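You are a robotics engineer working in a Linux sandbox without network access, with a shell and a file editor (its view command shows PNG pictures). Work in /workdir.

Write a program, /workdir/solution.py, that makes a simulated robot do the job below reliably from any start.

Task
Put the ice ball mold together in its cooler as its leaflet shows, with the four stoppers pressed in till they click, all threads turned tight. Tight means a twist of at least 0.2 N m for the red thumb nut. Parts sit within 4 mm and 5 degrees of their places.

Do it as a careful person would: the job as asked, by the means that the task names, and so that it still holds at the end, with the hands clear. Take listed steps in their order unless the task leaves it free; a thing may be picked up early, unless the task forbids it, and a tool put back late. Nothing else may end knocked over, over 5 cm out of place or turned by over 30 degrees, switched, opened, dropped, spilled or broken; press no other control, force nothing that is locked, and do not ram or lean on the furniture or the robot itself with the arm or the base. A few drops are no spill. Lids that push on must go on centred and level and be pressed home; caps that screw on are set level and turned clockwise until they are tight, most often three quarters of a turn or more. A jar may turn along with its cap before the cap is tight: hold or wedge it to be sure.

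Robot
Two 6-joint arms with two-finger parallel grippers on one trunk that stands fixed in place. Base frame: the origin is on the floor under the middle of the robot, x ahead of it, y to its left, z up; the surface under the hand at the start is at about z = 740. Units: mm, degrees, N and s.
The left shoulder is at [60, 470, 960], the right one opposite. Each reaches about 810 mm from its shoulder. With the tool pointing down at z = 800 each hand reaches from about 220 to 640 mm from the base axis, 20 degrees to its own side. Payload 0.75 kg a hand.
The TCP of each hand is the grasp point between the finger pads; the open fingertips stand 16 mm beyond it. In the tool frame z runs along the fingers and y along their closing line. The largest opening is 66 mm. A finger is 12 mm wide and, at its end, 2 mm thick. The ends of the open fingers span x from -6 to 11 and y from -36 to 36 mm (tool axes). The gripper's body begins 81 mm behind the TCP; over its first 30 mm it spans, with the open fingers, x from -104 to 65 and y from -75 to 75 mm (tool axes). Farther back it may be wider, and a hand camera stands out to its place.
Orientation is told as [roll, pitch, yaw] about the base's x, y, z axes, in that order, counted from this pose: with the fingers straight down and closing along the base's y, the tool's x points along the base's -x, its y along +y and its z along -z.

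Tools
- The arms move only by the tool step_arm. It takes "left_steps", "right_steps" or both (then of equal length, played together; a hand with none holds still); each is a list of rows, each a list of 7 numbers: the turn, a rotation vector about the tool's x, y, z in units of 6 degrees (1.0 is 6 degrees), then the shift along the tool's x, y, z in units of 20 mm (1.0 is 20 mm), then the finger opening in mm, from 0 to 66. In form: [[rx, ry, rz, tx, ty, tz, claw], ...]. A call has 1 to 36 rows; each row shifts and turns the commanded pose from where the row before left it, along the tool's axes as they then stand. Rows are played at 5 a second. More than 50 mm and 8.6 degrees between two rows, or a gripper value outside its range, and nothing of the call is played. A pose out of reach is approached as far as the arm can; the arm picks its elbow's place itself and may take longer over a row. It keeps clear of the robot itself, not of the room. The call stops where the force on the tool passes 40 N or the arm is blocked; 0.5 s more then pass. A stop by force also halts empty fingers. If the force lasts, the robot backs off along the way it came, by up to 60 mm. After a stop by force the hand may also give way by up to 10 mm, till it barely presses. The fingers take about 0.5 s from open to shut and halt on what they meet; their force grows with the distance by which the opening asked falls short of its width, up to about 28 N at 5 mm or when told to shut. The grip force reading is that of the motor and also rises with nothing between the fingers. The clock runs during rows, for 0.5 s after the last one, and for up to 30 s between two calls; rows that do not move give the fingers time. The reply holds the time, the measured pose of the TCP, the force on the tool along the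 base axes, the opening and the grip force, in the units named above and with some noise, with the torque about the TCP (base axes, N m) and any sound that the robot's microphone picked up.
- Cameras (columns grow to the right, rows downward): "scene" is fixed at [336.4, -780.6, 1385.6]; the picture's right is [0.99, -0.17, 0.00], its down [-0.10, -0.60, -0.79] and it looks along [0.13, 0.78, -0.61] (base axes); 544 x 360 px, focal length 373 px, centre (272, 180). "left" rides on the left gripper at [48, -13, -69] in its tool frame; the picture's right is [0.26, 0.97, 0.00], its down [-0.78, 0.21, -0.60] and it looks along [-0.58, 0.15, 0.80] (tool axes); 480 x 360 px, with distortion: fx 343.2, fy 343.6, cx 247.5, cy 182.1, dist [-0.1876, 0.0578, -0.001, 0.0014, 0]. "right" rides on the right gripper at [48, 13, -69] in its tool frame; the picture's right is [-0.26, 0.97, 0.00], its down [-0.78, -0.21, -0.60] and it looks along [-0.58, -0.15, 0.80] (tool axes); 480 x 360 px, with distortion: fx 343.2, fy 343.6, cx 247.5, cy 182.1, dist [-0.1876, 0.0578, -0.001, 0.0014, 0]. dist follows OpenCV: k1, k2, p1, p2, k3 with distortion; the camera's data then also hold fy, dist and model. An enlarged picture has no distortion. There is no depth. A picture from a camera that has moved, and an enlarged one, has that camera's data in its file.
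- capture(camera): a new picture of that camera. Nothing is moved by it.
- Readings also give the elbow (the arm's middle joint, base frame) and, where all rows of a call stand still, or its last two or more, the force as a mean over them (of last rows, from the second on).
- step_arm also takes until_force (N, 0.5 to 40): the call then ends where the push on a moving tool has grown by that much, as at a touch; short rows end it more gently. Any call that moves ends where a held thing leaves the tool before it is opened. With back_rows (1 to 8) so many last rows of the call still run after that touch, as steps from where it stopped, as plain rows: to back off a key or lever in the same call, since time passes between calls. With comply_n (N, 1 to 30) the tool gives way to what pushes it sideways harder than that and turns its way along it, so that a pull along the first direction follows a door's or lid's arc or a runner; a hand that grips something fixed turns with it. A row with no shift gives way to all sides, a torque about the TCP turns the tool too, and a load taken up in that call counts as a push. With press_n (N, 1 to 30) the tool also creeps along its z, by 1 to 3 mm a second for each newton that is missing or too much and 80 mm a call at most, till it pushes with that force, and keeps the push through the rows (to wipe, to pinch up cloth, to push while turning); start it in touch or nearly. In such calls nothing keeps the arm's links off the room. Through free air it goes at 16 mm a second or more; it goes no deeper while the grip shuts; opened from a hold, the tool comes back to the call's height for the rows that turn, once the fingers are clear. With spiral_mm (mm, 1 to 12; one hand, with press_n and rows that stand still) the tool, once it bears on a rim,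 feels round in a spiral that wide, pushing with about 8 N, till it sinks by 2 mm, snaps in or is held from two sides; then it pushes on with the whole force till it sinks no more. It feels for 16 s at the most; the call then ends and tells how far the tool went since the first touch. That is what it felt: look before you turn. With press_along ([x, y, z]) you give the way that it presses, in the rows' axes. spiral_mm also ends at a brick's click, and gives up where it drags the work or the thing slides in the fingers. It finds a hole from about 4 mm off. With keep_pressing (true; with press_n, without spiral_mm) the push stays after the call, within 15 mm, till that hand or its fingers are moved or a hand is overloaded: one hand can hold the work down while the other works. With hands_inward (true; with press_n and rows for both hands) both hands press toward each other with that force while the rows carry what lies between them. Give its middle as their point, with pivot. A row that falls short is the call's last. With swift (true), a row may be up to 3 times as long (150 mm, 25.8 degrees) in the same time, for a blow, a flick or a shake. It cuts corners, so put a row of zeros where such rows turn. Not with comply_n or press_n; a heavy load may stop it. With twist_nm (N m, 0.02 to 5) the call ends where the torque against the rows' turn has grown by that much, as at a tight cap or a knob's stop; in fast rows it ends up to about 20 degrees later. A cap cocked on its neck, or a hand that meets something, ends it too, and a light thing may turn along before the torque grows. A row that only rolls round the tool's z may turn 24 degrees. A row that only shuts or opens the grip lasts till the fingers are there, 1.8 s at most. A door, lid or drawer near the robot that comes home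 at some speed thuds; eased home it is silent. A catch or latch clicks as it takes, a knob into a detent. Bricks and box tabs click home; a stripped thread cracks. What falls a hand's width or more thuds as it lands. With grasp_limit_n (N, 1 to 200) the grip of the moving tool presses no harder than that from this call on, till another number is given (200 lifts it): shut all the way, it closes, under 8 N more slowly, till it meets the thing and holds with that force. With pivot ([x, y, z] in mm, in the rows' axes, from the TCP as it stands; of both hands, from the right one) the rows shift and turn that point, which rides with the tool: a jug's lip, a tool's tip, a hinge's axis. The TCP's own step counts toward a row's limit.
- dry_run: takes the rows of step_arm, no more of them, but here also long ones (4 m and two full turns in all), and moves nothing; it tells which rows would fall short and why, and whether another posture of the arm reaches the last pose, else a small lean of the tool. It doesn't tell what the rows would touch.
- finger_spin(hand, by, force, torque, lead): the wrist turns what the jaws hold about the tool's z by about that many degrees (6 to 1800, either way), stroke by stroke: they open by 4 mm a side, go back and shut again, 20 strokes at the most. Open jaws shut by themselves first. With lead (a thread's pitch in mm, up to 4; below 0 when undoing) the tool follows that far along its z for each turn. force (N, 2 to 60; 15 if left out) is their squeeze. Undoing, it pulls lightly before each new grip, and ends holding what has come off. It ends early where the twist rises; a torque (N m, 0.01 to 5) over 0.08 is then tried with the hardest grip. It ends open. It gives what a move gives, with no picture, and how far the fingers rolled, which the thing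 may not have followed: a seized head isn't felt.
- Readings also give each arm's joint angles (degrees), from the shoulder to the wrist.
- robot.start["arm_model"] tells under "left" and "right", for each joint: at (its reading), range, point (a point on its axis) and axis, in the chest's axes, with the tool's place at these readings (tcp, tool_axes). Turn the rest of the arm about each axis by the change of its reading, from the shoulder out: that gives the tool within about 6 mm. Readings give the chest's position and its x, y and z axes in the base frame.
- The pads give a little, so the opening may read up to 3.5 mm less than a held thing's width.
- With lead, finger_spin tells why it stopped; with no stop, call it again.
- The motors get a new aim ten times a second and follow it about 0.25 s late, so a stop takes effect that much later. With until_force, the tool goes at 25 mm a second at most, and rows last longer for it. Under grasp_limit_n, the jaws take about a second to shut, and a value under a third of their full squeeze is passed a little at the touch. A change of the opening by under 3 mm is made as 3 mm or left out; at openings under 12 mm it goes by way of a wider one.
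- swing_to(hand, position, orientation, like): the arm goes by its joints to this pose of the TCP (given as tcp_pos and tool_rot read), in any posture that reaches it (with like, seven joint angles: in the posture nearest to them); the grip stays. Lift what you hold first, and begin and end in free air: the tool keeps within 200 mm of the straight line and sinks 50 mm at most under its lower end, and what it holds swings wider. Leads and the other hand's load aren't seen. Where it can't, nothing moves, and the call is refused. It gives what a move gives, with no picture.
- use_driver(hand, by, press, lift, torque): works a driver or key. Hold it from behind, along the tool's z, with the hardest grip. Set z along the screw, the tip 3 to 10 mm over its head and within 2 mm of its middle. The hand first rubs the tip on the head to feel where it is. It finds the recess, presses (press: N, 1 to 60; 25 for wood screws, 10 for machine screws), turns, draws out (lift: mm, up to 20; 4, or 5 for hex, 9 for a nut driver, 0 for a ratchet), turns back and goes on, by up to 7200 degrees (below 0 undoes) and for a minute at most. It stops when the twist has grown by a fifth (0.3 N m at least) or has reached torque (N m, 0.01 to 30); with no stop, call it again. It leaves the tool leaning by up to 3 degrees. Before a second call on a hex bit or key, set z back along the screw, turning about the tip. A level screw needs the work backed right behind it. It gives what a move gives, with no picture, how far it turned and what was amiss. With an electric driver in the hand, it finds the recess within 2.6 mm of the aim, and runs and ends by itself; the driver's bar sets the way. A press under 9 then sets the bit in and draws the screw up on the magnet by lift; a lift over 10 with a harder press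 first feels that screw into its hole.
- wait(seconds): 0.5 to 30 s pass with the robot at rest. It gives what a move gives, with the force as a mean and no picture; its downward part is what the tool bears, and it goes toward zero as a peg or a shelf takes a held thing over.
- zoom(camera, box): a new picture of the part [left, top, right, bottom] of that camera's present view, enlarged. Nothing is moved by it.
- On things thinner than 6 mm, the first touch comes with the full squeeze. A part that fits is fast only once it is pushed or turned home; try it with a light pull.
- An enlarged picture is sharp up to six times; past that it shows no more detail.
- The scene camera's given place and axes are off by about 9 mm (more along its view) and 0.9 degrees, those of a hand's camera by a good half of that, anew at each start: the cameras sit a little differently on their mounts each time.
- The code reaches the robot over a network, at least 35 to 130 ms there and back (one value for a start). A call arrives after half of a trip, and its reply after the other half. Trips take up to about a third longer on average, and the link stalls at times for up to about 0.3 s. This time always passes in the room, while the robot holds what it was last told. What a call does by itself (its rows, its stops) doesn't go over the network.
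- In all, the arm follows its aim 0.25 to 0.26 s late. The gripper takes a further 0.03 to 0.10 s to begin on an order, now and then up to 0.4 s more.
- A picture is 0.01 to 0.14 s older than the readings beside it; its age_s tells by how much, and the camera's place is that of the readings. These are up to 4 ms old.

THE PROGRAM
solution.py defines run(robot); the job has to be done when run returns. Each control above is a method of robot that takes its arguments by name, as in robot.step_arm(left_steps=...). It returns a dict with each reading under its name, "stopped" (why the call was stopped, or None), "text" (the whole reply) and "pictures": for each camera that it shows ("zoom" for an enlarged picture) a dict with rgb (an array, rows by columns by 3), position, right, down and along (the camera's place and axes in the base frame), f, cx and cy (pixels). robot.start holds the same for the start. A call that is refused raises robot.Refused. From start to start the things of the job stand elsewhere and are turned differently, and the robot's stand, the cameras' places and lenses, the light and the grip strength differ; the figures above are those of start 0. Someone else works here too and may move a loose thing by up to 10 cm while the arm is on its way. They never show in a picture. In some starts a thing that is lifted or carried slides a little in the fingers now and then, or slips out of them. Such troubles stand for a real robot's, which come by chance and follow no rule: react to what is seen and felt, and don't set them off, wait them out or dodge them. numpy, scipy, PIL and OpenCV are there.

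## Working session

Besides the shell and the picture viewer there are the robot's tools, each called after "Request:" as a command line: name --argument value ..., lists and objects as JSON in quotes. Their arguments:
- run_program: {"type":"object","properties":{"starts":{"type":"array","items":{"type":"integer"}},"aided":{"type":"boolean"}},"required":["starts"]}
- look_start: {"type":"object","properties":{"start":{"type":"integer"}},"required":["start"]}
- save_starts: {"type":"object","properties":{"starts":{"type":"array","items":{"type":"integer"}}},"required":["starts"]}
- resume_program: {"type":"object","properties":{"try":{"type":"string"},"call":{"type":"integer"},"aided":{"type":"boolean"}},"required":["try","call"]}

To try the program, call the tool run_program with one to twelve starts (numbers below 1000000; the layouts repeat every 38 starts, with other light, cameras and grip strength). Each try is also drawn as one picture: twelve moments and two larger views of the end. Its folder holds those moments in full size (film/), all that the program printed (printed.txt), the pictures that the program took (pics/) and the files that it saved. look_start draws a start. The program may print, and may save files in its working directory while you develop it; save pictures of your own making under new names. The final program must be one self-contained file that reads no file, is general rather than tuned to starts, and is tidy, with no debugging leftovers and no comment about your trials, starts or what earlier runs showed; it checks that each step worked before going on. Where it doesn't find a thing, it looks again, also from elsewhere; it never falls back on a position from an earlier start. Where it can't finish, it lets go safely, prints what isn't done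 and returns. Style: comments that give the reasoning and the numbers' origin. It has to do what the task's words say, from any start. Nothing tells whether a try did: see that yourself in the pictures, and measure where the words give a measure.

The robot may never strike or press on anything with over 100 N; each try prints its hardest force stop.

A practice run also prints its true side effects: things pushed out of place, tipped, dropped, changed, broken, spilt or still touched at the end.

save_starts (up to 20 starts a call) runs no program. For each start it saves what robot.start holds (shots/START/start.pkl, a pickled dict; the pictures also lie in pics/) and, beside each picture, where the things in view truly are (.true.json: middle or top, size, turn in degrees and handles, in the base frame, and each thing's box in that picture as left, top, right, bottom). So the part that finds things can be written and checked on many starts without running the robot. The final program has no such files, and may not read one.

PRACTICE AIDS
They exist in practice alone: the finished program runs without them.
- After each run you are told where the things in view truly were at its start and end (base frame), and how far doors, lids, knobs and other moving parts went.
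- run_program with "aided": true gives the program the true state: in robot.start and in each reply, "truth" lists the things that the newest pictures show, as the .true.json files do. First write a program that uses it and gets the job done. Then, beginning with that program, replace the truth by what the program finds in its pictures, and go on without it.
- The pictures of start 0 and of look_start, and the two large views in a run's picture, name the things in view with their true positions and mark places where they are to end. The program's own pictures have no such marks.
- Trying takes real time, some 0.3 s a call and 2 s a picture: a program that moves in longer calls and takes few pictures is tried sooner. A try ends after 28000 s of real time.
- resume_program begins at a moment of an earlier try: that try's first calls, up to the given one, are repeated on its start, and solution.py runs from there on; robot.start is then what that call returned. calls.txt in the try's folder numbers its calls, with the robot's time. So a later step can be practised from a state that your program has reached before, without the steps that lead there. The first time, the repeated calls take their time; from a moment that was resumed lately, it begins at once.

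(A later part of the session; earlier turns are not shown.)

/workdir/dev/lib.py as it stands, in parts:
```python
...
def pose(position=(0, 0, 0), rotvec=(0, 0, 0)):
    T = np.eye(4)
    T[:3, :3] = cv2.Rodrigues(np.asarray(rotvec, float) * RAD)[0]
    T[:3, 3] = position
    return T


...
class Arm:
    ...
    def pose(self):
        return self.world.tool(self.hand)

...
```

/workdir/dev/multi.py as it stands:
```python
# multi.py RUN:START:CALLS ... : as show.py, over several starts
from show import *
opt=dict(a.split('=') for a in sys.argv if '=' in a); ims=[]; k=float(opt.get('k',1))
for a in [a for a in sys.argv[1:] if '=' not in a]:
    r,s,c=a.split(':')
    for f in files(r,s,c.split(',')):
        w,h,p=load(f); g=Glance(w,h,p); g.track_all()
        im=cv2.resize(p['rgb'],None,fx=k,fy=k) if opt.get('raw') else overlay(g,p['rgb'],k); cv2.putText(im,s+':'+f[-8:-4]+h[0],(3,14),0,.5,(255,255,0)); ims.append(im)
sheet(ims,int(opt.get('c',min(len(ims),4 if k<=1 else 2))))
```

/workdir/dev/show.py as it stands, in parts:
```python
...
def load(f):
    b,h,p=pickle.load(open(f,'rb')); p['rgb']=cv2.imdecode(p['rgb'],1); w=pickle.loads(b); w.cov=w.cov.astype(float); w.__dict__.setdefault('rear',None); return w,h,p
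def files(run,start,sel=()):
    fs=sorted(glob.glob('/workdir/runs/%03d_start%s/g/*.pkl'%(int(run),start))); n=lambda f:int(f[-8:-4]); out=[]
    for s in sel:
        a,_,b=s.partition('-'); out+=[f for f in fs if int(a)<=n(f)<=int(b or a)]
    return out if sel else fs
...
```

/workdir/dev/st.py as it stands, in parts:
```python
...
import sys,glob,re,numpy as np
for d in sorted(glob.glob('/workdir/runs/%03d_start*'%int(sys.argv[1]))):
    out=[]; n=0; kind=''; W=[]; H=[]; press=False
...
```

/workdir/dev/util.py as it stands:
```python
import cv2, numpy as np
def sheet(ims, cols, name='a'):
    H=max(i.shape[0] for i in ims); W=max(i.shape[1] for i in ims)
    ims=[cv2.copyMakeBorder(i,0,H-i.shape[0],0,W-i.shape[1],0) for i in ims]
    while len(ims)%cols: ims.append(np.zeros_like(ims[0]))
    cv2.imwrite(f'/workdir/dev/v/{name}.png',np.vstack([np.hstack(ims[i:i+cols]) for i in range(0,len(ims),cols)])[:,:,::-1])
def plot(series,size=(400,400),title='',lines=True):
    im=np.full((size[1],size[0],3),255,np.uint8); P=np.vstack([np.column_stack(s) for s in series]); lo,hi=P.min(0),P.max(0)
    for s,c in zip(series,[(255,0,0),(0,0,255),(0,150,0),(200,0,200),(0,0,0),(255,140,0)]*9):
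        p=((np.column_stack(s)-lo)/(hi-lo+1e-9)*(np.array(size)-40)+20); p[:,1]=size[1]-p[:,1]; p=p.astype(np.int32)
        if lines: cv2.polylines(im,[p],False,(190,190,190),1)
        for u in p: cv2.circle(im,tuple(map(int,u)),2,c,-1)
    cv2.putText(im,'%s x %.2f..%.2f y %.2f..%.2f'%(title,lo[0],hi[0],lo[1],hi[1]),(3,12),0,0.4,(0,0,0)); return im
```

View /workdir/dev/v/a.png

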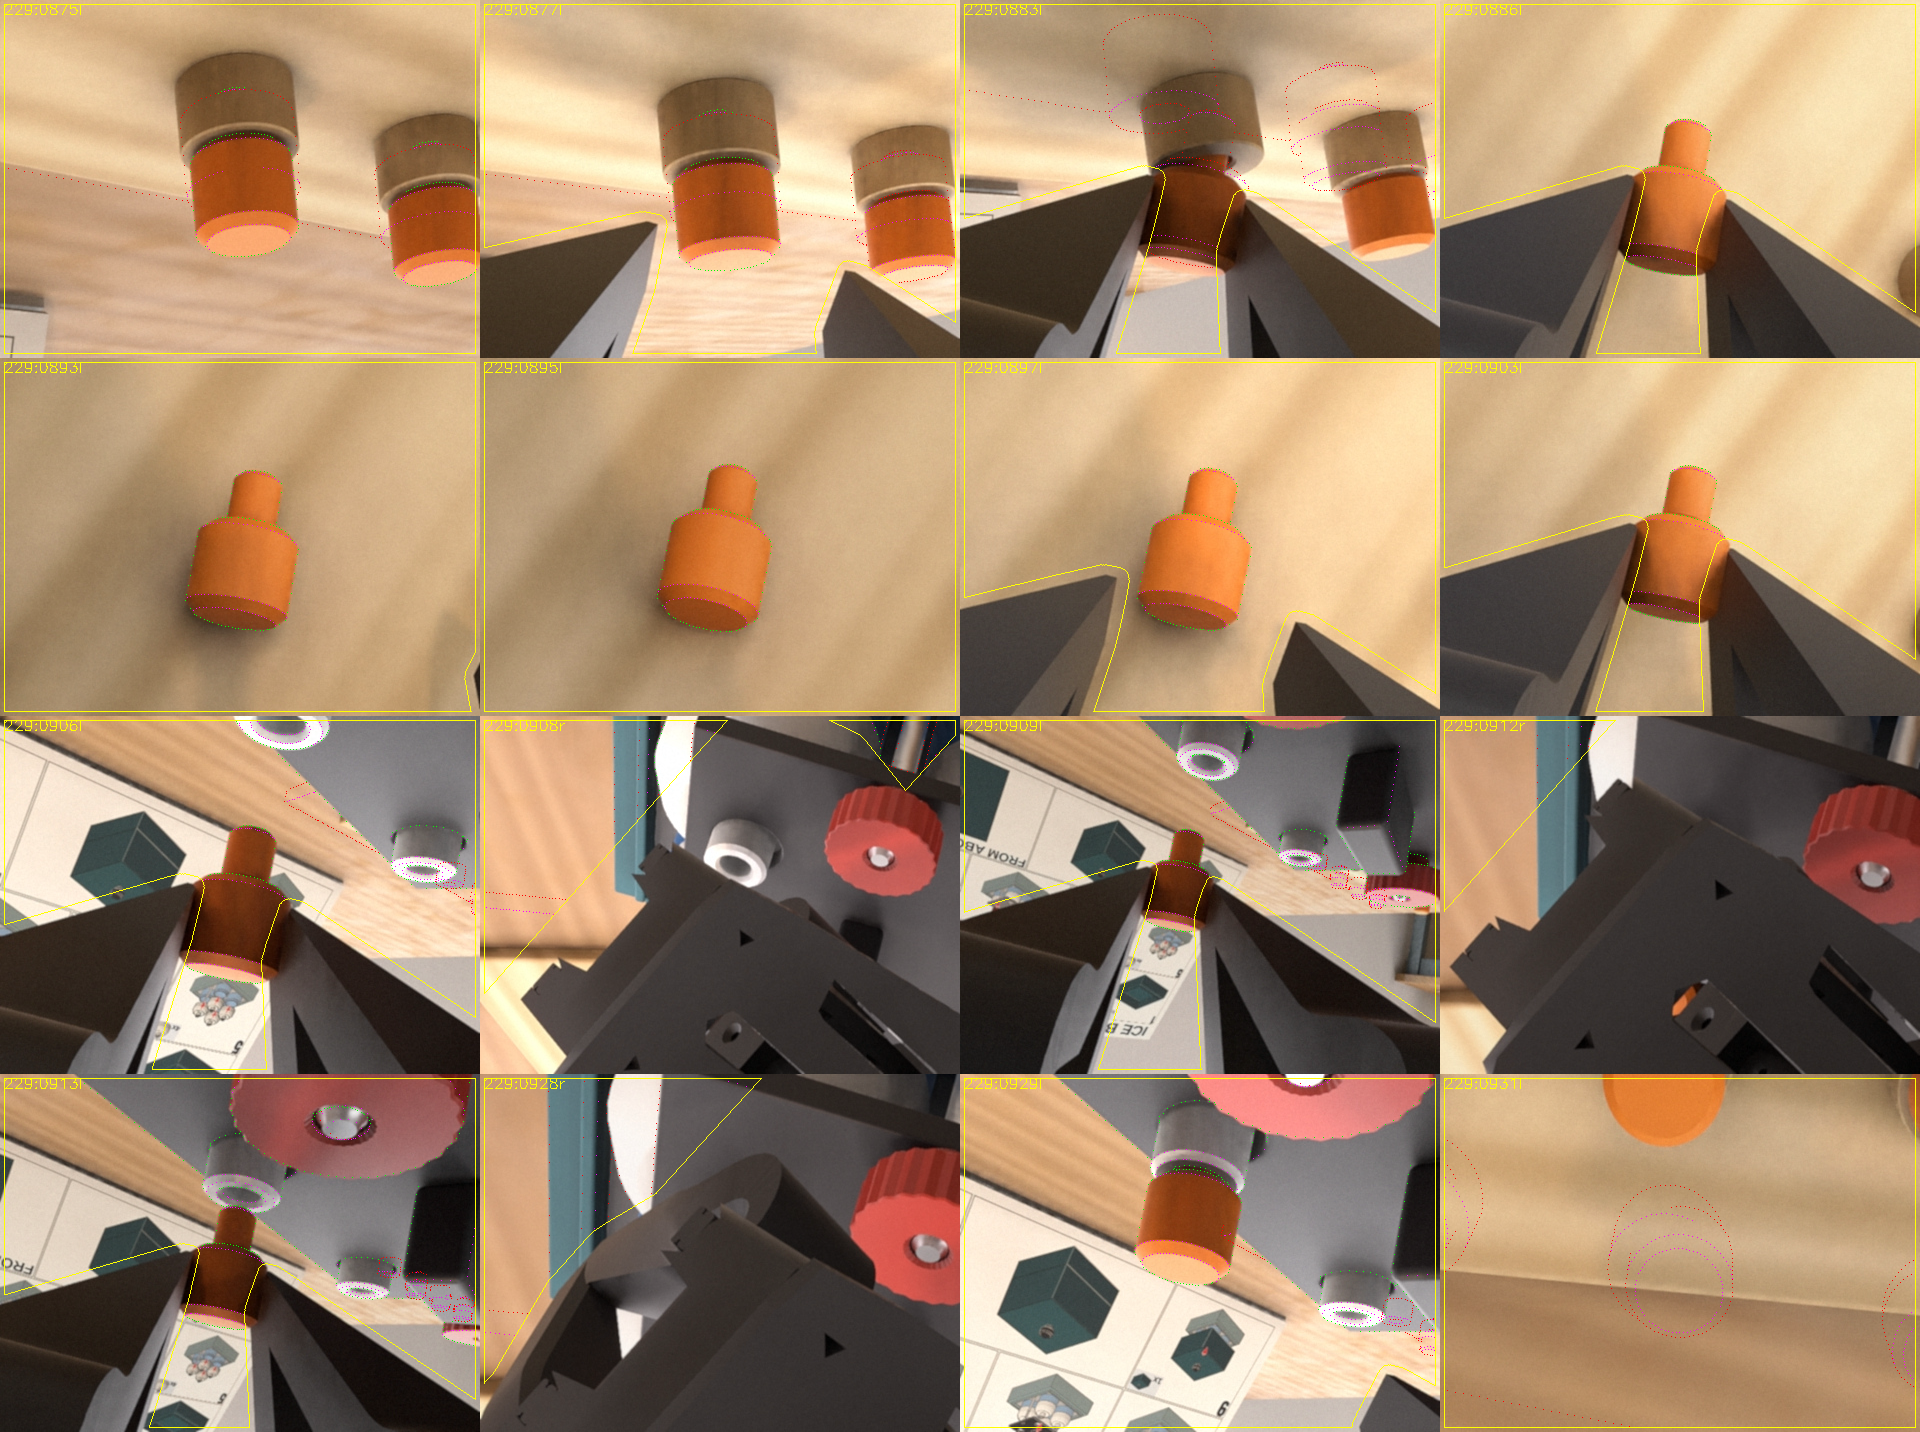

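```bash
cd /workdir/dev; export OMP_NUM_THREADS=1 OPENBLAS_NUM_THREADS=1
cat > t31.py <<'E'
from show import *
for a in sys.argv[1:]:
    r,s=a.split(':'); last=None
    for f in files(r,s,['16-1200']):
        b,h,p=pickle.load(open(f,'rb')); w=pickle.loads(b)
        S=w.all(SOCKET)
        if S[0].pose is None: continue
        P=np.array([t.pose[:3,3] for t in S])
        if last is None or abs(P-last).max()>.8:
            print(s,f[-8:-4],P.round(1).tolist(),[round(t.pose[2,3],1) for t in w.all(STOPPER) if t.pose is not None and not t.holder]); last=P
E
python3 t31.py 37:229 37:239 37:244 37:238 37:248
cat > t32.py <<'E'
# first and last scene pictures, blended, round the small board
import sys,glob,cv2,numpy as np
from util import *
ims=[]
for r in sys.argv[1:]:
  for d in sorted(glob.glob('/workdir/runs/%03d_start*'%int(r))):
    fs=sorted(glob.glob(d+'/film/*')); 
    if not ims: print(fs)
    fs=[f for f in fs if f.endswith('png') or f.endswith('jpg')]
    a=cv2.imread(fs[0]); b=cv2.imread(fs[11]); g=lambda x:cv2.cvtColor(x,cv2.COLOR_BGR2GRAY)
    im=np.dstack([g(a),g(b),g(b)]); h,w=im.shape[:2]; im=cv2.resize(im[h//4:h*9//10,:w*3//4],(320,190),interpolation=cv2.INTER_AREA); cv2.putText(im,d[-8:],(3,14),0,.5,(255,255,0)); ims.append(im)
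sheet(ims,6)
E
python3 t32.py 35 37
```

```text
229 0042 [[553.0, 445.3, 748.0], [553.8, 403.4, 748.0], [554.5, 361.4, 748.0], [555.2, 319.4, 748.0]] []
229 0046 [[555.1, 448.6, 748.3], [556.2, 406.6, 748.3], [557.3, 364.6, 748.3], [558.6, 323.0, 748.4]] []
229 0056 [[555.7, 448.5, 748.7], [556.7, 406.5, 748.7], [558.1, 364.6, 748.8], [558.5, 322.8, 748.7]] [np.float64(749.7), np.float64(749.8)]
229 0058 [[554.9, 446.8, 749.8], [555.7, 402.5, 750.1], [557.6, 363.9, 750.0], [558.1, 322.1, 749.9]] [np.float64(749.2), np.float64(748.9)]
229 0060 [[554.8, 448.6, 751.3], [555.3, 402.4, 751.1], [556.4, 362.5, 751.1], [557.3, 321.2, 750.9]] [np.float64(748.6), np.float64(748.5), np.float64(749.1)]
229 0210 [[555.3, 448.8, 752.0], [555.7, 402.4, 751.9], [557.0, 362.9, 751.9], [557.8, 321.6, 751.6]] [np.float64(749.5), np.float64(749.6), np.float64(749.5), np.float64(749.5)]
239 0042 [[542.4, 447.1, 748.0], [542.4, 405.1, 748.0], [542.4, 363.1, 748.0], [542.4, 321.1, 748.0]] []
239 0046 [[544.1, 448.8, 748.0], [544.3, 406.8, 748.0], [544.6, 364.8, 748.0], [545.1, 322.9, 748.0]] []
239 0050 [[543.2, 446.6, 749.2], [543.5, 404.6, 749.2], [543.5, 360.9, 749.5], [544.6, 322.2, 749.3]] []
239 0052 [[543.7, 447.3, 750.2], [544.1, 407.8, 750.6], [543.5, 361.1, 750.4], [544.4, 321.1, 750.1]] [np.float64(748.8)]
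239 0056 [[544.2, 449.7, 751.1], [544.3, 406.9, 751.0], [543.7, 360.8, 751.0], [544.4, 320.7, 750.6]] [np.float64(748.0), np.float64(749.0)]
239 0062 [[544.6, 449.2, 751.8], [544.6, 406.7, 751.7], [544.0, 361.7, 751.8], [544.6, 320.9, 751.4]] [np.float64(747.7), np.float64(748.9), np.float64(748.6)]
239 0191 [[544.6, 448.7, 752.6], [544.6, 406.3, 752.4], [543.8, 361.1, 752.6], [544.4, 320.5, 752.2]] [np.float64(748.7), np.float64(749.7), np.float64(749.5), np.float64(749.4)]
244 0042 [[535.2, 350.1, 748.0], [535.2, 308.1, 748.0], [535.2, 266.1, 748.0], [535.2, 224.1, 748.0]] []
244 0046 [[536.6, 352.2, 748.7], [536.9, 310.2, 748.7], [537.1, 268.2, 748.7], [537.6, 226.5, 748.9]] []
244 0050 [[537.5, 350.1, 749.3], [537.5, 308.1, 749.3], [538.3, 263.8, 749.7], [536.8, 226.3, 749.2]] []
244 0052 [[537.3, 350.9, 749.8], [537.3, 311.1, 750.2], [537.7, 263.7, 750.3], [536.2, 226.0, 749.5]] [np.float64(748.9)]
244 0058 [[537.1, 353.7, 750.5], [537.1, 310.6, 750.4], [537.8, 263.7, 750.7], [536.5, 225.8, 749.6]] [np.float64(749.0), np.float64(749.6)]
244 0148 [[536.6, 353.0, 751.2], [536.5, 309.9, 751.2], [537.1, 263.4, 751.3], [535.9, 225.4, 750.1]] [np.float64(749.3), np.float64(750.0), np.float64(749.4), np.float64(748.5)]
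244 0856 [[535.6, 353.1, 751.9], [535.2, 310.0, 752.4], [536.3, 263.7, 752.0], [535.1, 225.7, 750.7]] [np.float64(749.8), np.float64(749.8), np.float64(749.5)]
244 0956 [[535.5, 352.9, 752.4], [535.1, 310.0, 752.8], [536.0, 263.5, 752.5], [534.8, 225.7, 751.5]] [np.float64(749.8), np.float64(847.7), np.float64(847.6), np.float64(749.6)]
238 0042 [[516.2, 384.5, 748.0], [514.3, 342.5, 748.0], [512.5, 300.6, 748.0], [510.7, 258.6, 748.0]] []
238 0052 [[518.6, 388.6, 748.9], [517.2, 346.7, 748.9], [515.7, 304.7, 748.9], [514.6, 263.2, 749.1]] []
238 0054 [[520.1, 388.8, 748.9], [518.9, 348.2, 749.1], [516.7, 303.6, 748.8], [514.6, 263.4, 749.1]] []
238 0062 [[518.0, 385.5, 748.7], [518.9, 348.5, 749.4], [516.6, 304.0, 749.1], [514.9, 263.2, 749.3]] [np.float64(750.5), np.float64(750.4)]
238 0955 [[517.2, 384.9, 748.4], [518.6, 347.7, 749.3], [516.2, 303.4, 749.0], [514.3, 262.6, 749.1]] [np.float64(847.6), np.float64(847.5), np.float64(750.5), np.float64(748.6)]
248 0042 [[583.0, 404.3, 748.0], [583.4, 362.3, 748.0], [583.8, 320.3, 748.0], [584.1, 278.3, 748.0]] []
248 0046 [[583.3, 406.6, 748.3], [583.7, 364.6, 748.3], [584.2, 322.6, 748.3], [584.6, 280.8, 748.4]] []
248 0054 [[580.8, 404.9, 747.7], [582.8, 366.5, 748.3], [583.8, 322.8, 748.0], [585.2, 281.1, 748.2]] []
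248 0060 [[581.1, 405.5, 748.0], [583.1, 367.1, 748.9], [584.0, 323.5, 748.5], [585.2, 280.3, 748.2]] [np.float64(748.4), np.float64(748.8)]
248 0062 [[581.0, 405.3, 748.7], [583.0, 367.1, 749.7], [583.8, 323.7, 749.8], [585.0, 280.5, 748.8]] [np.float64(748.8), np.float64(747.9)]
248 0094 [[581.6, 406.3, 747.9], [583.6, 367.8, 749.4], [584.3, 324.4, 749.5], [585.6, 281.3, 748.5]] [np.float64(748.9), np.float64(747.8), np.float64(748.9), np.float64(755.2)]
248 0254 [[581.2, 406.9, 748.7], [583.2, 368.6, 750.1], [584.0, 325.2, 750.2], [585.3, 282.0, 749.2]] [np.float64(749.7), np.float64(748.7), np.float64(749.6), np.float64(756.3)]
248 0838 [[580.6, 407.0, 749.1], [582.7, 368.6, 750.7], [583.4, 325.2, 751.3], [584.8, 282.3, 749.7]] [np.float64(749.9), np.float64(749.5), np.float64(847.5), np.float64(755.5)]
248 0875 [[581.0, 407.4, 748.2], [582.8, 368.8, 750.2], [583.4, 325.3, 751.0], [584.8, 282.4, 749.3]] [np.float64(847.6), np.float64(749.5), np.float64(847.5)]
['/workdir/runs/035_start155/film/00_0s.png', '/workdir/runs/035_start155/film/01_42s.png', '/workdir/runs/035_start155/film/02_99s.png', '/workdir/runs/035_start155/film/03_165s.png', '/workdir/runs/035_start155/film/04_240s.png', '/workdir/runs/035_start155/film/05_342s.png', '/workdir/runs/035_start155/film/06_534s.png', '/workdir/runs/035_start155/film/07_734s.png', '/workdir/runs/035_start155/film/08_909s.png', '/workdir/runs/035_start155/film/09_1067s.png', '/workdir/runs/035_start155/film/10_1338s.png', '/workdir/runs/035_start155/film/11_1560s.png']
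```

View /workdir/dev/v/a.png

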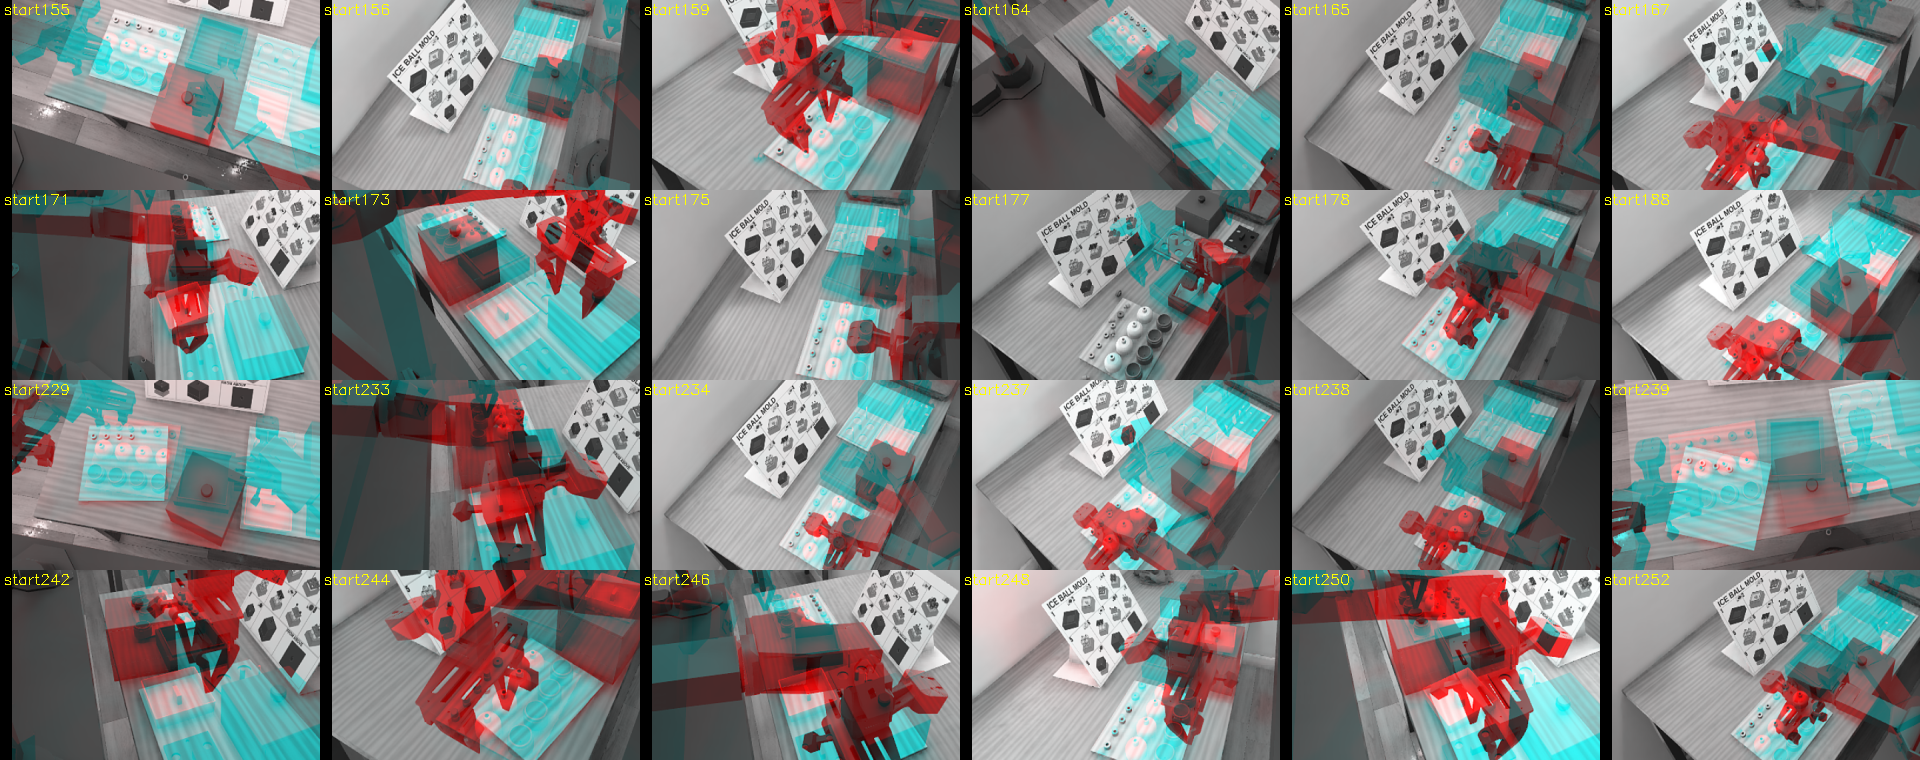

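```bash
cd /workdir/dev; grep -n -i "socket" src_035/*.py | cut -c1-200; for r in 035 037; do for d in ../runs/${r}_start*; do echo -n "${d##*start}: "; awk '/ plan stopper/{s=$0; sub(/.*\] +/,"",s); match($0,/\] +[0-9]+ lean [0-9]+/); p=substr($0,RSTART+2,RLENGTH-2); first=1} / load stopper/&&first{first=0; split(p,a," "); if(a[1]<20){ sub(/.*load stopper /,""); sub(/gap [0-9.]+/,""); printf "L%s %s; ",a[3],$0}}' $d/log.txt | tr -s ' '; echo; done; done
```

```text
src_035/35_kinds.py:70:SOCKET = Kind("socket", "wood", 0, Sweep([(0, 0), (9, 0), (9, 10), (4.5, 10), (4.5, 2), (0, 2)]))
src_035/35_kinds.py:75:       SMALL_BOARD: 1, LARGE_BOARD: 1, SOCKET: 4}
src_035/70_survey.py:12:# The stoppers' wooden sockets, fixed on the small board: behind its middle, and to the left.
src_035/70_survey.py:13:SOCKETS_AT = ((80, 111), (80, 69), (80, 27), (80, -15))
src_035/70_survey.py:98:        for socket, at in zip(world.all(SOCKET), SOCKETS_AT):
src_035/70_survey.py:99:            world.put(socket, world.all(SMALL_BOARD)[0].pose @ rot_z(-90) @ pose((*at, BOARD)),
src_035/90_job.py:75:        self.survey.find(PARTS, world.all(SOCKET)[2].pose[:3, 3])
src_035/90_job.py:82:            self.survey.find((kind,), (world.all(SOCKET)[2] if lost.pose is None else lost).pose[:3, 3])
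155: 
156: L20 True [ 1.1 0.08 -1.2 -0.13 0.19 -0.06]; L10 True [ 0.77 0.13 -1.09 -0.47 0.31 -0.1 ]; 
159: L10 True [ 0.06 -0.12 -0.15 0.11 0.22 -0.04]; 
164: 
165: L5 True [ 0.69 0.12 -1.42 -0.25 0.13 -0.05]; L5 True [ 0.5 0.16 -0.12 -0.6 -1.06 -0.01]; 
167: L29 True [ 1.27 -0.43 -0.47 0.66 -2.09 -0.01]; L20 True [ 1.05 -0.13 0.05 0.48 0.3 0.07]; 
171: 
173: L10 True [ 0.19 -0.04 -0.83 0.02 0.21 -0.02]; 
175: L15 True [ 1.15 0.13 -0.9 -0.36 0.29 -0.08]; L5 True [ 0.33 -0.02 -0.46 0.03 0.3 0. ]; L0 True [-1.86 -0.38 0.88 0.51 3.52 -0.08]; L2 True [-1.57 -0.27 0.11 0.81 -2.63 0.02]; 
177: 
178: L0 True [ 0.11 0.02 -0.53 -0.22 -0.11 -0.03]; L0 True [ 0.42 -0.19 -0.45 0.46 0.18 -0.01]; L0 True [-1.17 -0.09 -0.29 -0.01 0.76 -0.03]; L0 True [-0.14 -0.07 -0.52 -0.01 -0.09 0.01]; 
188: L20 True [ 0.02 0.03 1.43 0.03 -0.25 0.02]; L10 True [ 0.64 0.08 -1.45 -0.25 0.66 -0.07]; L5 True [ 0.04 -0.13 -0.37 0.12 0.33 0.02]; 
229: L50 False [1.98 0. 1.29 0. 0.26 0. ]; L0 True [-0.57 -0.03 -1.14 -0.06 -0.13 -0.02]; L0 True [ 0.83 -0.12 0.14 0.3 0.2 -0.03]; L0 True [ 0.5 -0.06 -0.62 0.26 0.6 -0.05]; 
233: 
234: L0 True [ 0.47 -0.13 0.07 0.03 0.18 -0.04]; L0 True [ 1.56 -0.16 0.81 0.14 0.51 -0.06]; L1 True [ 0.07 -0.17 0.04 0.18 1.18 0. ]; 
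237: L15 True [ 0.48 0.07 -0.48 -0.46 0.21 -0.1 ]; L5 True [-0.52 0.14 1.17 -0.42 -0.02 -0.07]; 
238: L4 True [-0.01 -0.05 -1.24 0.27 -0.56 -0.02]; L0 True [ 0.26 0.04 -2.37 -0.33 -0.12 -0. ]; L0 True [ 1.12 0.11 -0.72 -0.38 0.25 0.01]; 
239: L45 True [ 0.42 0.23 0.79 -0.58 0.46 -0.42]; L0 True [ 0.29 -0.02 -1.4 -0.19 0.24 -0.08]; L0 True [ 1.57 -0.07 0.48 -0.02 0.61 -0.01]; L3 True [ 2.23 -0.01 -0.65 -0.12 1.79 -0.07]; 
242: L5 True [ 0.06 -0.16 -1. 0.27 0.31 -0.04]; L0 True [ 0.92 0.04 -0.01 -0.3 0.06 -0.12]; 
244: L45 True [ 4.97 0.02 2.55 -0.19 5.21 0.08]; L45 True [ 0.27 0.07 -0.52 -0.34 0.71 -0.11]; L45 True [ 1.34 0.07 -0.14 -0.02 2.11 0.02]; L0 True [ 0.26 0.16 -1.11 -0.61 0.45 0.02]; 
246: L0 True [ 0.55 0.06 0.3 -0.39 0.09 -0.09]; L0 True [ 0.04 -0.01 0.26 -0.13 -0.1 -0.06]; L1 True [-0.59 -0.02 -2.92 -0.21 -0.65 -0.02]; 
248: L5 True [ 1.13 -0.01 0.1 -0.14 0.17 -0.02]; L5 True [ 0.49 0.06 -1.46 -0.41 0.26 -0.09]; L0 True [ 0.5 0.14 -0.43 -0.48 -0.16 -0. ]; 
250: L10 True [-0.65 -0.02 0.35 -0.1 0.07 -0.05]; L0 True [ 0.3 -0.21 0.11 0.25 0.62 -0.06]; 
252: L0 True [-0.94 0.08 -1.77 -0.32 0.13 -0.08]; 
```

```bash
cd /workdir/dev; export OMP_NUM_THREADS=1 OPENBLAS_NUM_THREADS=1; grep -E "plan stopper|load stopper|took stopper|SETBACK" ../runs/037_start239/log.txt | head -14;  grep -E "plan stopper|load stopper|took stopper|SETBACK" ../runs/037_start244/log.txt | head -26; grep -E "took stopper" ../runs/037_start229/log.txt; cat t17.py
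```

```text
 820 1229 plan stopper left 34.9 [542.7  320.06 749.76] 1 lean 45 45 to [366.   229.56 756.  ] 0
 828 1254    took stopper gap 13.9 [ 0.45 -0.24  1.44  0.14 -0.72 -0.15]
 830 1256    load stopper True gap 13.9 [ 0.42  0.23  0.79 -0.58  0.46 -0.42]
 833 1263    load stopper True gap 14.0 [ 2.78  0.58  2.14 -1.67 10.16 -0.8 ]
 841 1273 plan stopper left 7.9 [365.06 229.6  755.34] 90 lean 35 55 to [386.11  25.13 848.22] 0
 851 1292    took stopper gap 13.9 [ 0.36 -1.32 -0.04  0.1   0.18 -0.07]
 853 1293    load stopper True gap 13.9 [ 0.68 -0.02  0.02 -0.   -0.1   0.  ]
 856 1303    load stopper True gap 13.9 [ 0.7  -0.06 -0.07  0.03 -0.59 -0.02]
 875 1318 plan stopper left 38.1 [543.   404.36 749.95] 0 lean 50 40 to [416.   229.56 756.  ] 0
 877 1334 SETBACK the stopper isn't where it was
 883 1344 plan stopper left 0.7 [498.28 410.9  749.75] 0 lean 0 0 to [318.9   23.78 848.22] 0
 890 1358    took stopper gap 13.9 [ 0.27 -0.02 -0.87 -0.14  0.29  0.32]
 892 1360    load stopper True gap 13.9 [ 0.29 -0.02 -1.4  -0.19  0.24 -0.08]
 895 1369    load stopper True gap 13.9 [ 0.6  -0.08 -1.85 -0.15  0.47 -0.22]
 128  265 SETBACK the water pan doesn't sit in its place
 845 1238 plan stopper left 30.0 [533.67 308.76 749.93] 0 lean 45 45 to [360.   148.55 756.  ] 0
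 854 1266    took stopper gap 13.9 [-0.61 -0.92 -0.3   0.12 -0.02 -0.29]
 856 1267    load stopper True gap 13.9 [ 4.97  0.02  2.55 -0.19  5.21  0.08]
 859 1275    load stopper True gap 13.9 [ 5.08  0.02  2.37 -0.33  5.28  0.17]
 867 1285 plan stopper left 7.6 [358.88 147.86 755.71] 90 lean 40 50 to [374.17 -28.4  848.12] 0
 874 1300    took stopper gap 13.9 [-1.11 -1.02 -0.08 -0.01 -0.07 -0.11]
 876 1301    load stopper True gap 13.9 [ 0.02  0.03 -0.58 -0.05 -0.09  0.03]
 879 1310    load stopper True gap 13.9 [ 0.04  0.02 -0.62 -0.1  -0.29  0.04]
 896 1323 plan stopper left 31.9 [533.02 224.53 749.82] 1 lean 45 45 to [360.   148.55 756.  ] 0
 907 1349    took stopper gap 13.9 [ 0.39 -0.18  0.08  0.15  0.06 -0.07]
 909 1351    load stopper True gap 13.9 [ 0.27  0.07 -0.52 -0.34  0.71 -0.11]
 913 1363    load stopper True gap 13.9 [ 0.36  0.11 -0.81 -0.52  0.53 -0.2 ]
 920 1372 plan stopper left 7.8 [360.79 149.25 755.79] 90 lean 40 50 to [306.28 -27.42 848.19] 0
 928 1387    took stopper gap 13.9 [-0.98  0.76  0.3   0.25  0.06 -0.  ]
 930 1389    load stopper True gap 13.9 [-0.21  0.04 -0.43 -0.12 -0.07  0.08]
 933 1398    load stopper True gap 13.9 [-0.15  0.05 -0.6  -0.13 -0.35  0.13]
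 950 1412 plan stopper left 34.3 [533.65 266.66 749.83] 0 lean 45 45 to [360.   148.55 756.  ] 0
 962 1438    took stopper gap 14.3 [-0.87  0.06 -0.2   0.08  0.06  0.17]
 964 1440    load stopper True gap 14.1 [ 1.34  0.07 -0.14 -0.02  2.11  0.02]
 968 1451    load stopper True gap 13.9 [-1.    0.34 -3.44 -1.06 -6.51 -1.  ]
 977 1462 plan stopper left 6.9 [359.54 144.25 756.39] 90 lean 40 50 to [375.03  39.63 848.12] 0
 985 1476    took stopper gap 13.9 [-0.16 -0.11 -0.07  0.18 -0.17 -0.  ]
 987 1478    load stopper True gap 13.9 [ 0.37 -0.03 -0.24  0.08  0.14 -0.04]
 991 1488    load stopper True gap 13.9 [ 0.49 -0.05 -0.46  0.12 -0.03 -0.02]
1011 1505 plan stopper left 18.2 [534.09 351.12 749.64] 0 lean 10 10 to [299.84  33.95 848.15] 0
 881 1351    took stopper gap 14.1 [ 0.52 -0.57  2.19  0.04 -0.31  0.08]
 901 1379    took stopper gap 14.1 [ 0.89 -0.86  1.41 -0.16 -0.44 -0.03]
 955 1472    took stopper gap 14.1 [-1.3   0.73 -0.74  0.01  0.08 -0.17]
 993 1522    took stopper gap 14.1 [ 0.13  1.02  0.53  0.01 -0.08  0.02]
1021 1555    took stopper gap 14.1 [-0.52  0.35 -0.2   0.    0.2  -0.29]
from show import *
run,st=int(sys.argv[1]),int(sys.argv[2]); a,b=int(sys.argv[3]),int(sys.argv[4])
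fs=files(run,st); ns=np.array([int(f[-8:-4]) for f in fs])
f=open('/workdir/runs/%03d_start%d/moves.pkl'%(run,st),'rb'); cur=None
while 1:
    try: m=pickle.load(f)
    except EOFError: break
    if a<=m['n']<=b:
        k=max(np.searchsorted(ns,m['n'])-1,0)
        if cur!=k: w,h,p=load(fs[k]); Glance(w,h,p).track_all(); cur=k
        h=m['hand']; T=w.tool_model(h,m['q'])[0]
        rooms=[round(float(w.room(apply(T,s),())),1) for s in (finger_skin(round(w.gap[h]),1),finger_skin(round(w.gap[h]),-1),*HAND_BODY)]
        print(m['n'],h[0],m['push'],T[:3,3],'err',difference(forward(h,m['q'])[0],forward(h,m['path'][-1])[0])[:3].round(1),m['q'].round(),rooms,m['F'])
```

```bash
cd /workdir/dev; export OMP_NUM_THREADS=1 OPENBLAS_NUM_THREADS=1; python3 t17.py 37 239 824 835; python3 multi.py 37:239:824,830,833,892 37:244:856,909,964,968 c=4
```

```text
824 l 0.0 [540.28 292.04 791.2 ] err [-0.4  0.6  0.4] [-34.  62.  50.  39.  96.  73.] [19.8, 19.8, 19.8, 19.8, 19.8, 19.8] [17.6, -13.9, -5.5]
826 l 0.0 [540.25 293.61 787.71] err [-0.4 -0.6 -0.3] [-34.  62.  51.  39.  95.  73.] [12.9, 12.6, 19.8, 19.8, 19.8, 19.8] [5.3, -4.8, 1.8]
827 l 0 [541.05 308.4  773.94] err [-0.1 -0.6  0.9] [-33.  62.  54.  40.  92.  72.] [1.2, 4.5, 19.8, 14.0, 19.8, 19.8] [4.1, -4.5, 0.5]
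829 l 0.0 [540.57 308.74 794.12] err [-1.  -0.  -2.3] [-33.  59.  56.  40.  93.  72.] [7.6, 14.5, 19.8, 19.8, 19.8, 19.8] [21.1, -12.5, -9.6]
832 l 0.0 [389.89 229.5  794.02] err [0.5 0.  1. ] [-28.  53.  70. -16. 101. 157.] [19.8, 19.8, 19.8, 19.8, 19.8, 19.8] [-4.9, 2.6, 3.4]
835 l 0.0 [389.21 230.55 773.58] err [-1.7  1.3  1. ] [-27.  62.  59. -19. 111. 157.] [0.8, 2.2, 19.8, 19.8, 0.2, 19.8] [-14.0, 6.7, 4.7]
```

View /workdir/dev/v/a.png

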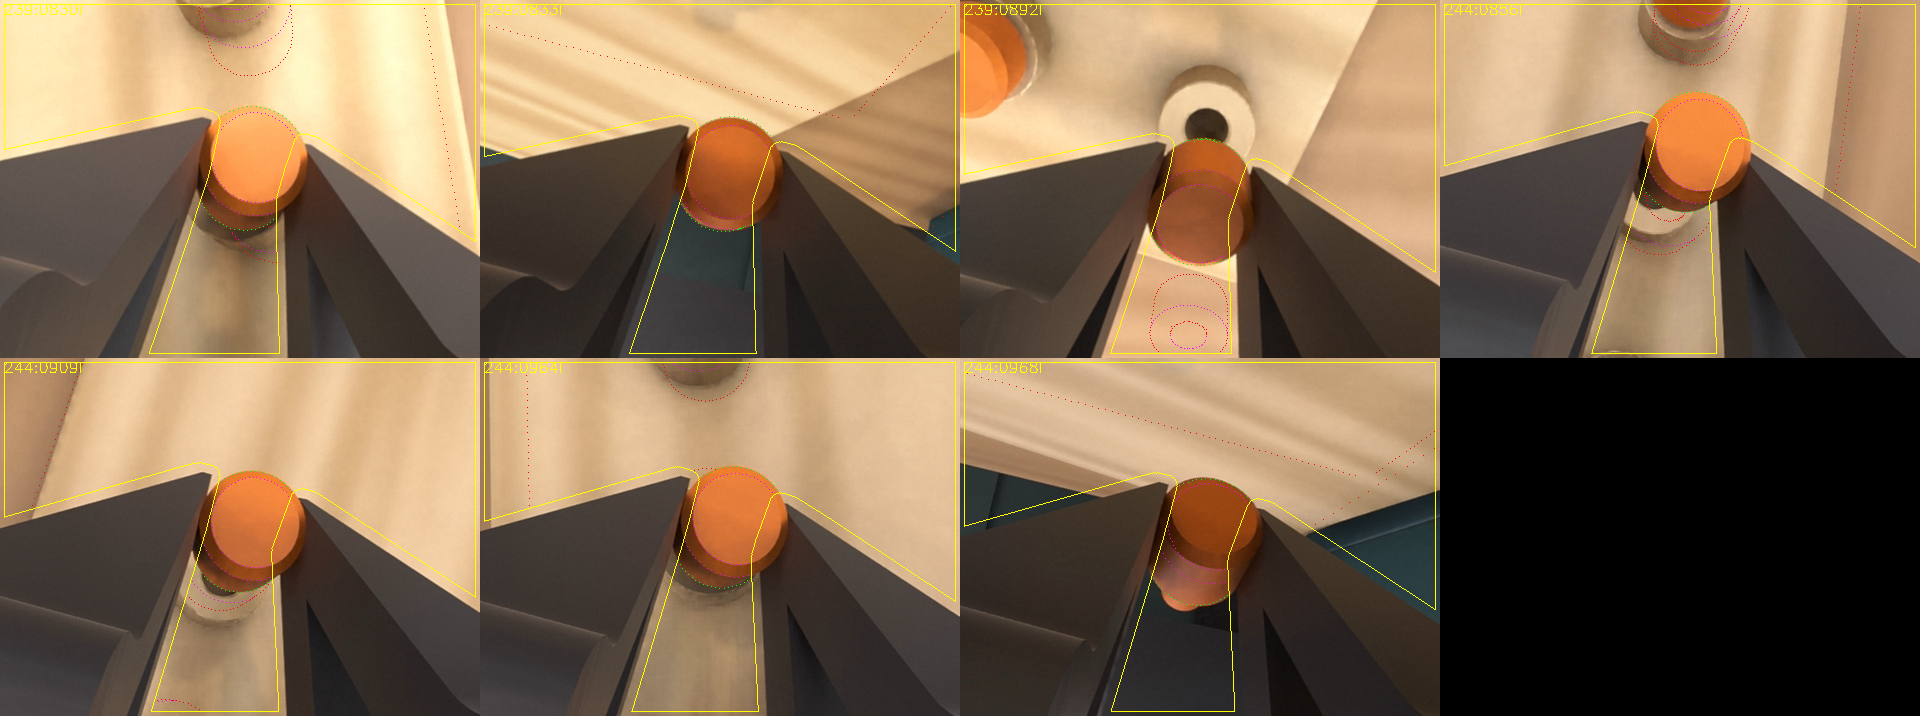

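```bash
cd /workdir/dev; export OMP_NUM_THREADS=1 OPENBLAS_NUM_THREADS=1; f(){ echo "--- $1"; awk -v a=$2 -v b=$3 '$1>=a && $1<=b' ../runs/037_start$1/log.txt | grep -vE "miss |try |${4:-zzz}" | cut -c1-170; }; f 233 305 330; f 234 540 566; f 242 118 142 "sees"; f 242 190 215; python3 multi.py 37:233:309-322 37:234:545-560 c=4
```

```text
--- 233
 305  486    down 0.0 3 [ 0.44 -0.26 -0.14 -0.1  -0.15 -0.13]
 306  488    down 0.0 6 [ 0.44 -0.26 -0.14 -0.1  -0.15 -0.13]
 310  492      right sees True 6 / 7
 311  492      left sees True 6 / 7
 311  492    rests False [ 0.37 -0.06  0.29]
 311  492 == checkpoint 311 9 setting a dome in its place
 311  492 plan dome left 0.1 [439.27 369.36 747.95] 0 lean 0 0 to [316.58  42.08 810.24] 0
 318  504    took dome gap 0.0 [-1.02 -0.21 -0.7   0.1   0.04 -0.39]
 318  504 SETBACK the fingers didn't close on the dome
 327  520    locate dome [453.48 302.6  757.15] (array([452.35, 300.33, 770.41]), 0)
 327  520 plan dome left 0.1 [452.4  300.31 747.91] 0 lean 0 0 to [316.57  42.11 810.23] 0
--- 234
 543  843      right sees True 4 / 13
 544  843      left sees True 2 / 13
 544  843    height thumb nut [ 0.4  -0.02  0.25]
 545  845 == checkpoint 545 15 setting a thumb nut in its place
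 545  845 plan thumb nut left 1.0 [587.91 230.03 747.32] 0 lean 5 5 to [394.15  22.01 851.09] 0
 554  863    took thumb nut gap 0.0 [-1.39  1.16 -4.31  0.2  -0.06 -0.06]
 554  863 SETBACK the fingers didn't close on the thumb nut
 563  880    locate thumb nut [516.09 279.68 752.8 ] (array([517.76, 280.51, 754.33]), 1)
 563  880 plan thumb nut left 1.1 [517.65 280.42 746.68] 1 lean 4 5 to [394.28  22.05 851.09] 0
--- 242
 118  239    down 0.0 3 [-0.25 -0.54  4.84 -0.15  0.12  0.01]
 119  240    down 0.0 6 [-0.01 -0.37  4.77 -0.04  0.05 -0.07]
 124  245    rests False [ 0.24 -0.61  0.58]
 124  245 == checkpoint 124 3 setting a carrier in its place
 124  245 plan carrier right 0.8 [ 536.54 -202.75  747.71] 0 lean 0 0 to [338.76  -9.25 779.97] 0
 132  258    took carrier gap 13.0 [ 0.23 -0.48  1.29  0.28 -0.19 -0.07]
 134  260    load carrier True gap 13.0 [-0.22 -0.07  0.69 -0.17  0.18 -0.05]
 136  264   [step_arm] {'stopped': 'stopped in row 10 (right hand): the held thing left the tool; the commanded pose is now the measured one'}
 136  264 SETBACK the right arm stopped: stopped in row 10 (right hand): the held thing left the tool; the commanded pose is now the measured one
--- 242
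 191  341    took cup gap 46.4 [-0.03  1.09 -1.25 -0.12  0.1   0.1 ]
 193  343    recover cup True 0.6081256672111549 [ 1.19  1.62  1.66 -3.73  9.54  0.5 ]
 193  343    load cup True gap 43.9 [ 0.7   1.62  0.23 -3.73  9.58  0.5 ]
 196  351    recover cup False -inf [0. 0. 0. 0. 0. 0.]
 196  351    load cup False gap 43.6 [ 0.7   1.6   0.24 -3.74  9.58  0.49]
 198  352    recover cup False -inf [0. 0. 0. 0. 0. 0.]
 198  352      right sees False 2 / 3
 199  352    recover cup True 0.6122431534028224 [ 4.74  1.5   0.48 -2.36 20.05  0.81]
 199  352      left sees True 2 / 3
 209  373    unsettled 52.710960201060935
 209  373 SETBACK the left hand doesn't get to its place
 212  378    follow 100 100 [0. 0. 0. 0. 0. 0.]
 212  378    recover cup False -inf [0. 0. 0. 0. 0. 0.]
 212  378    load cup False gap 42.5 [ 5.45  3.1   0.69 -6.07 29.6   1.75]
```

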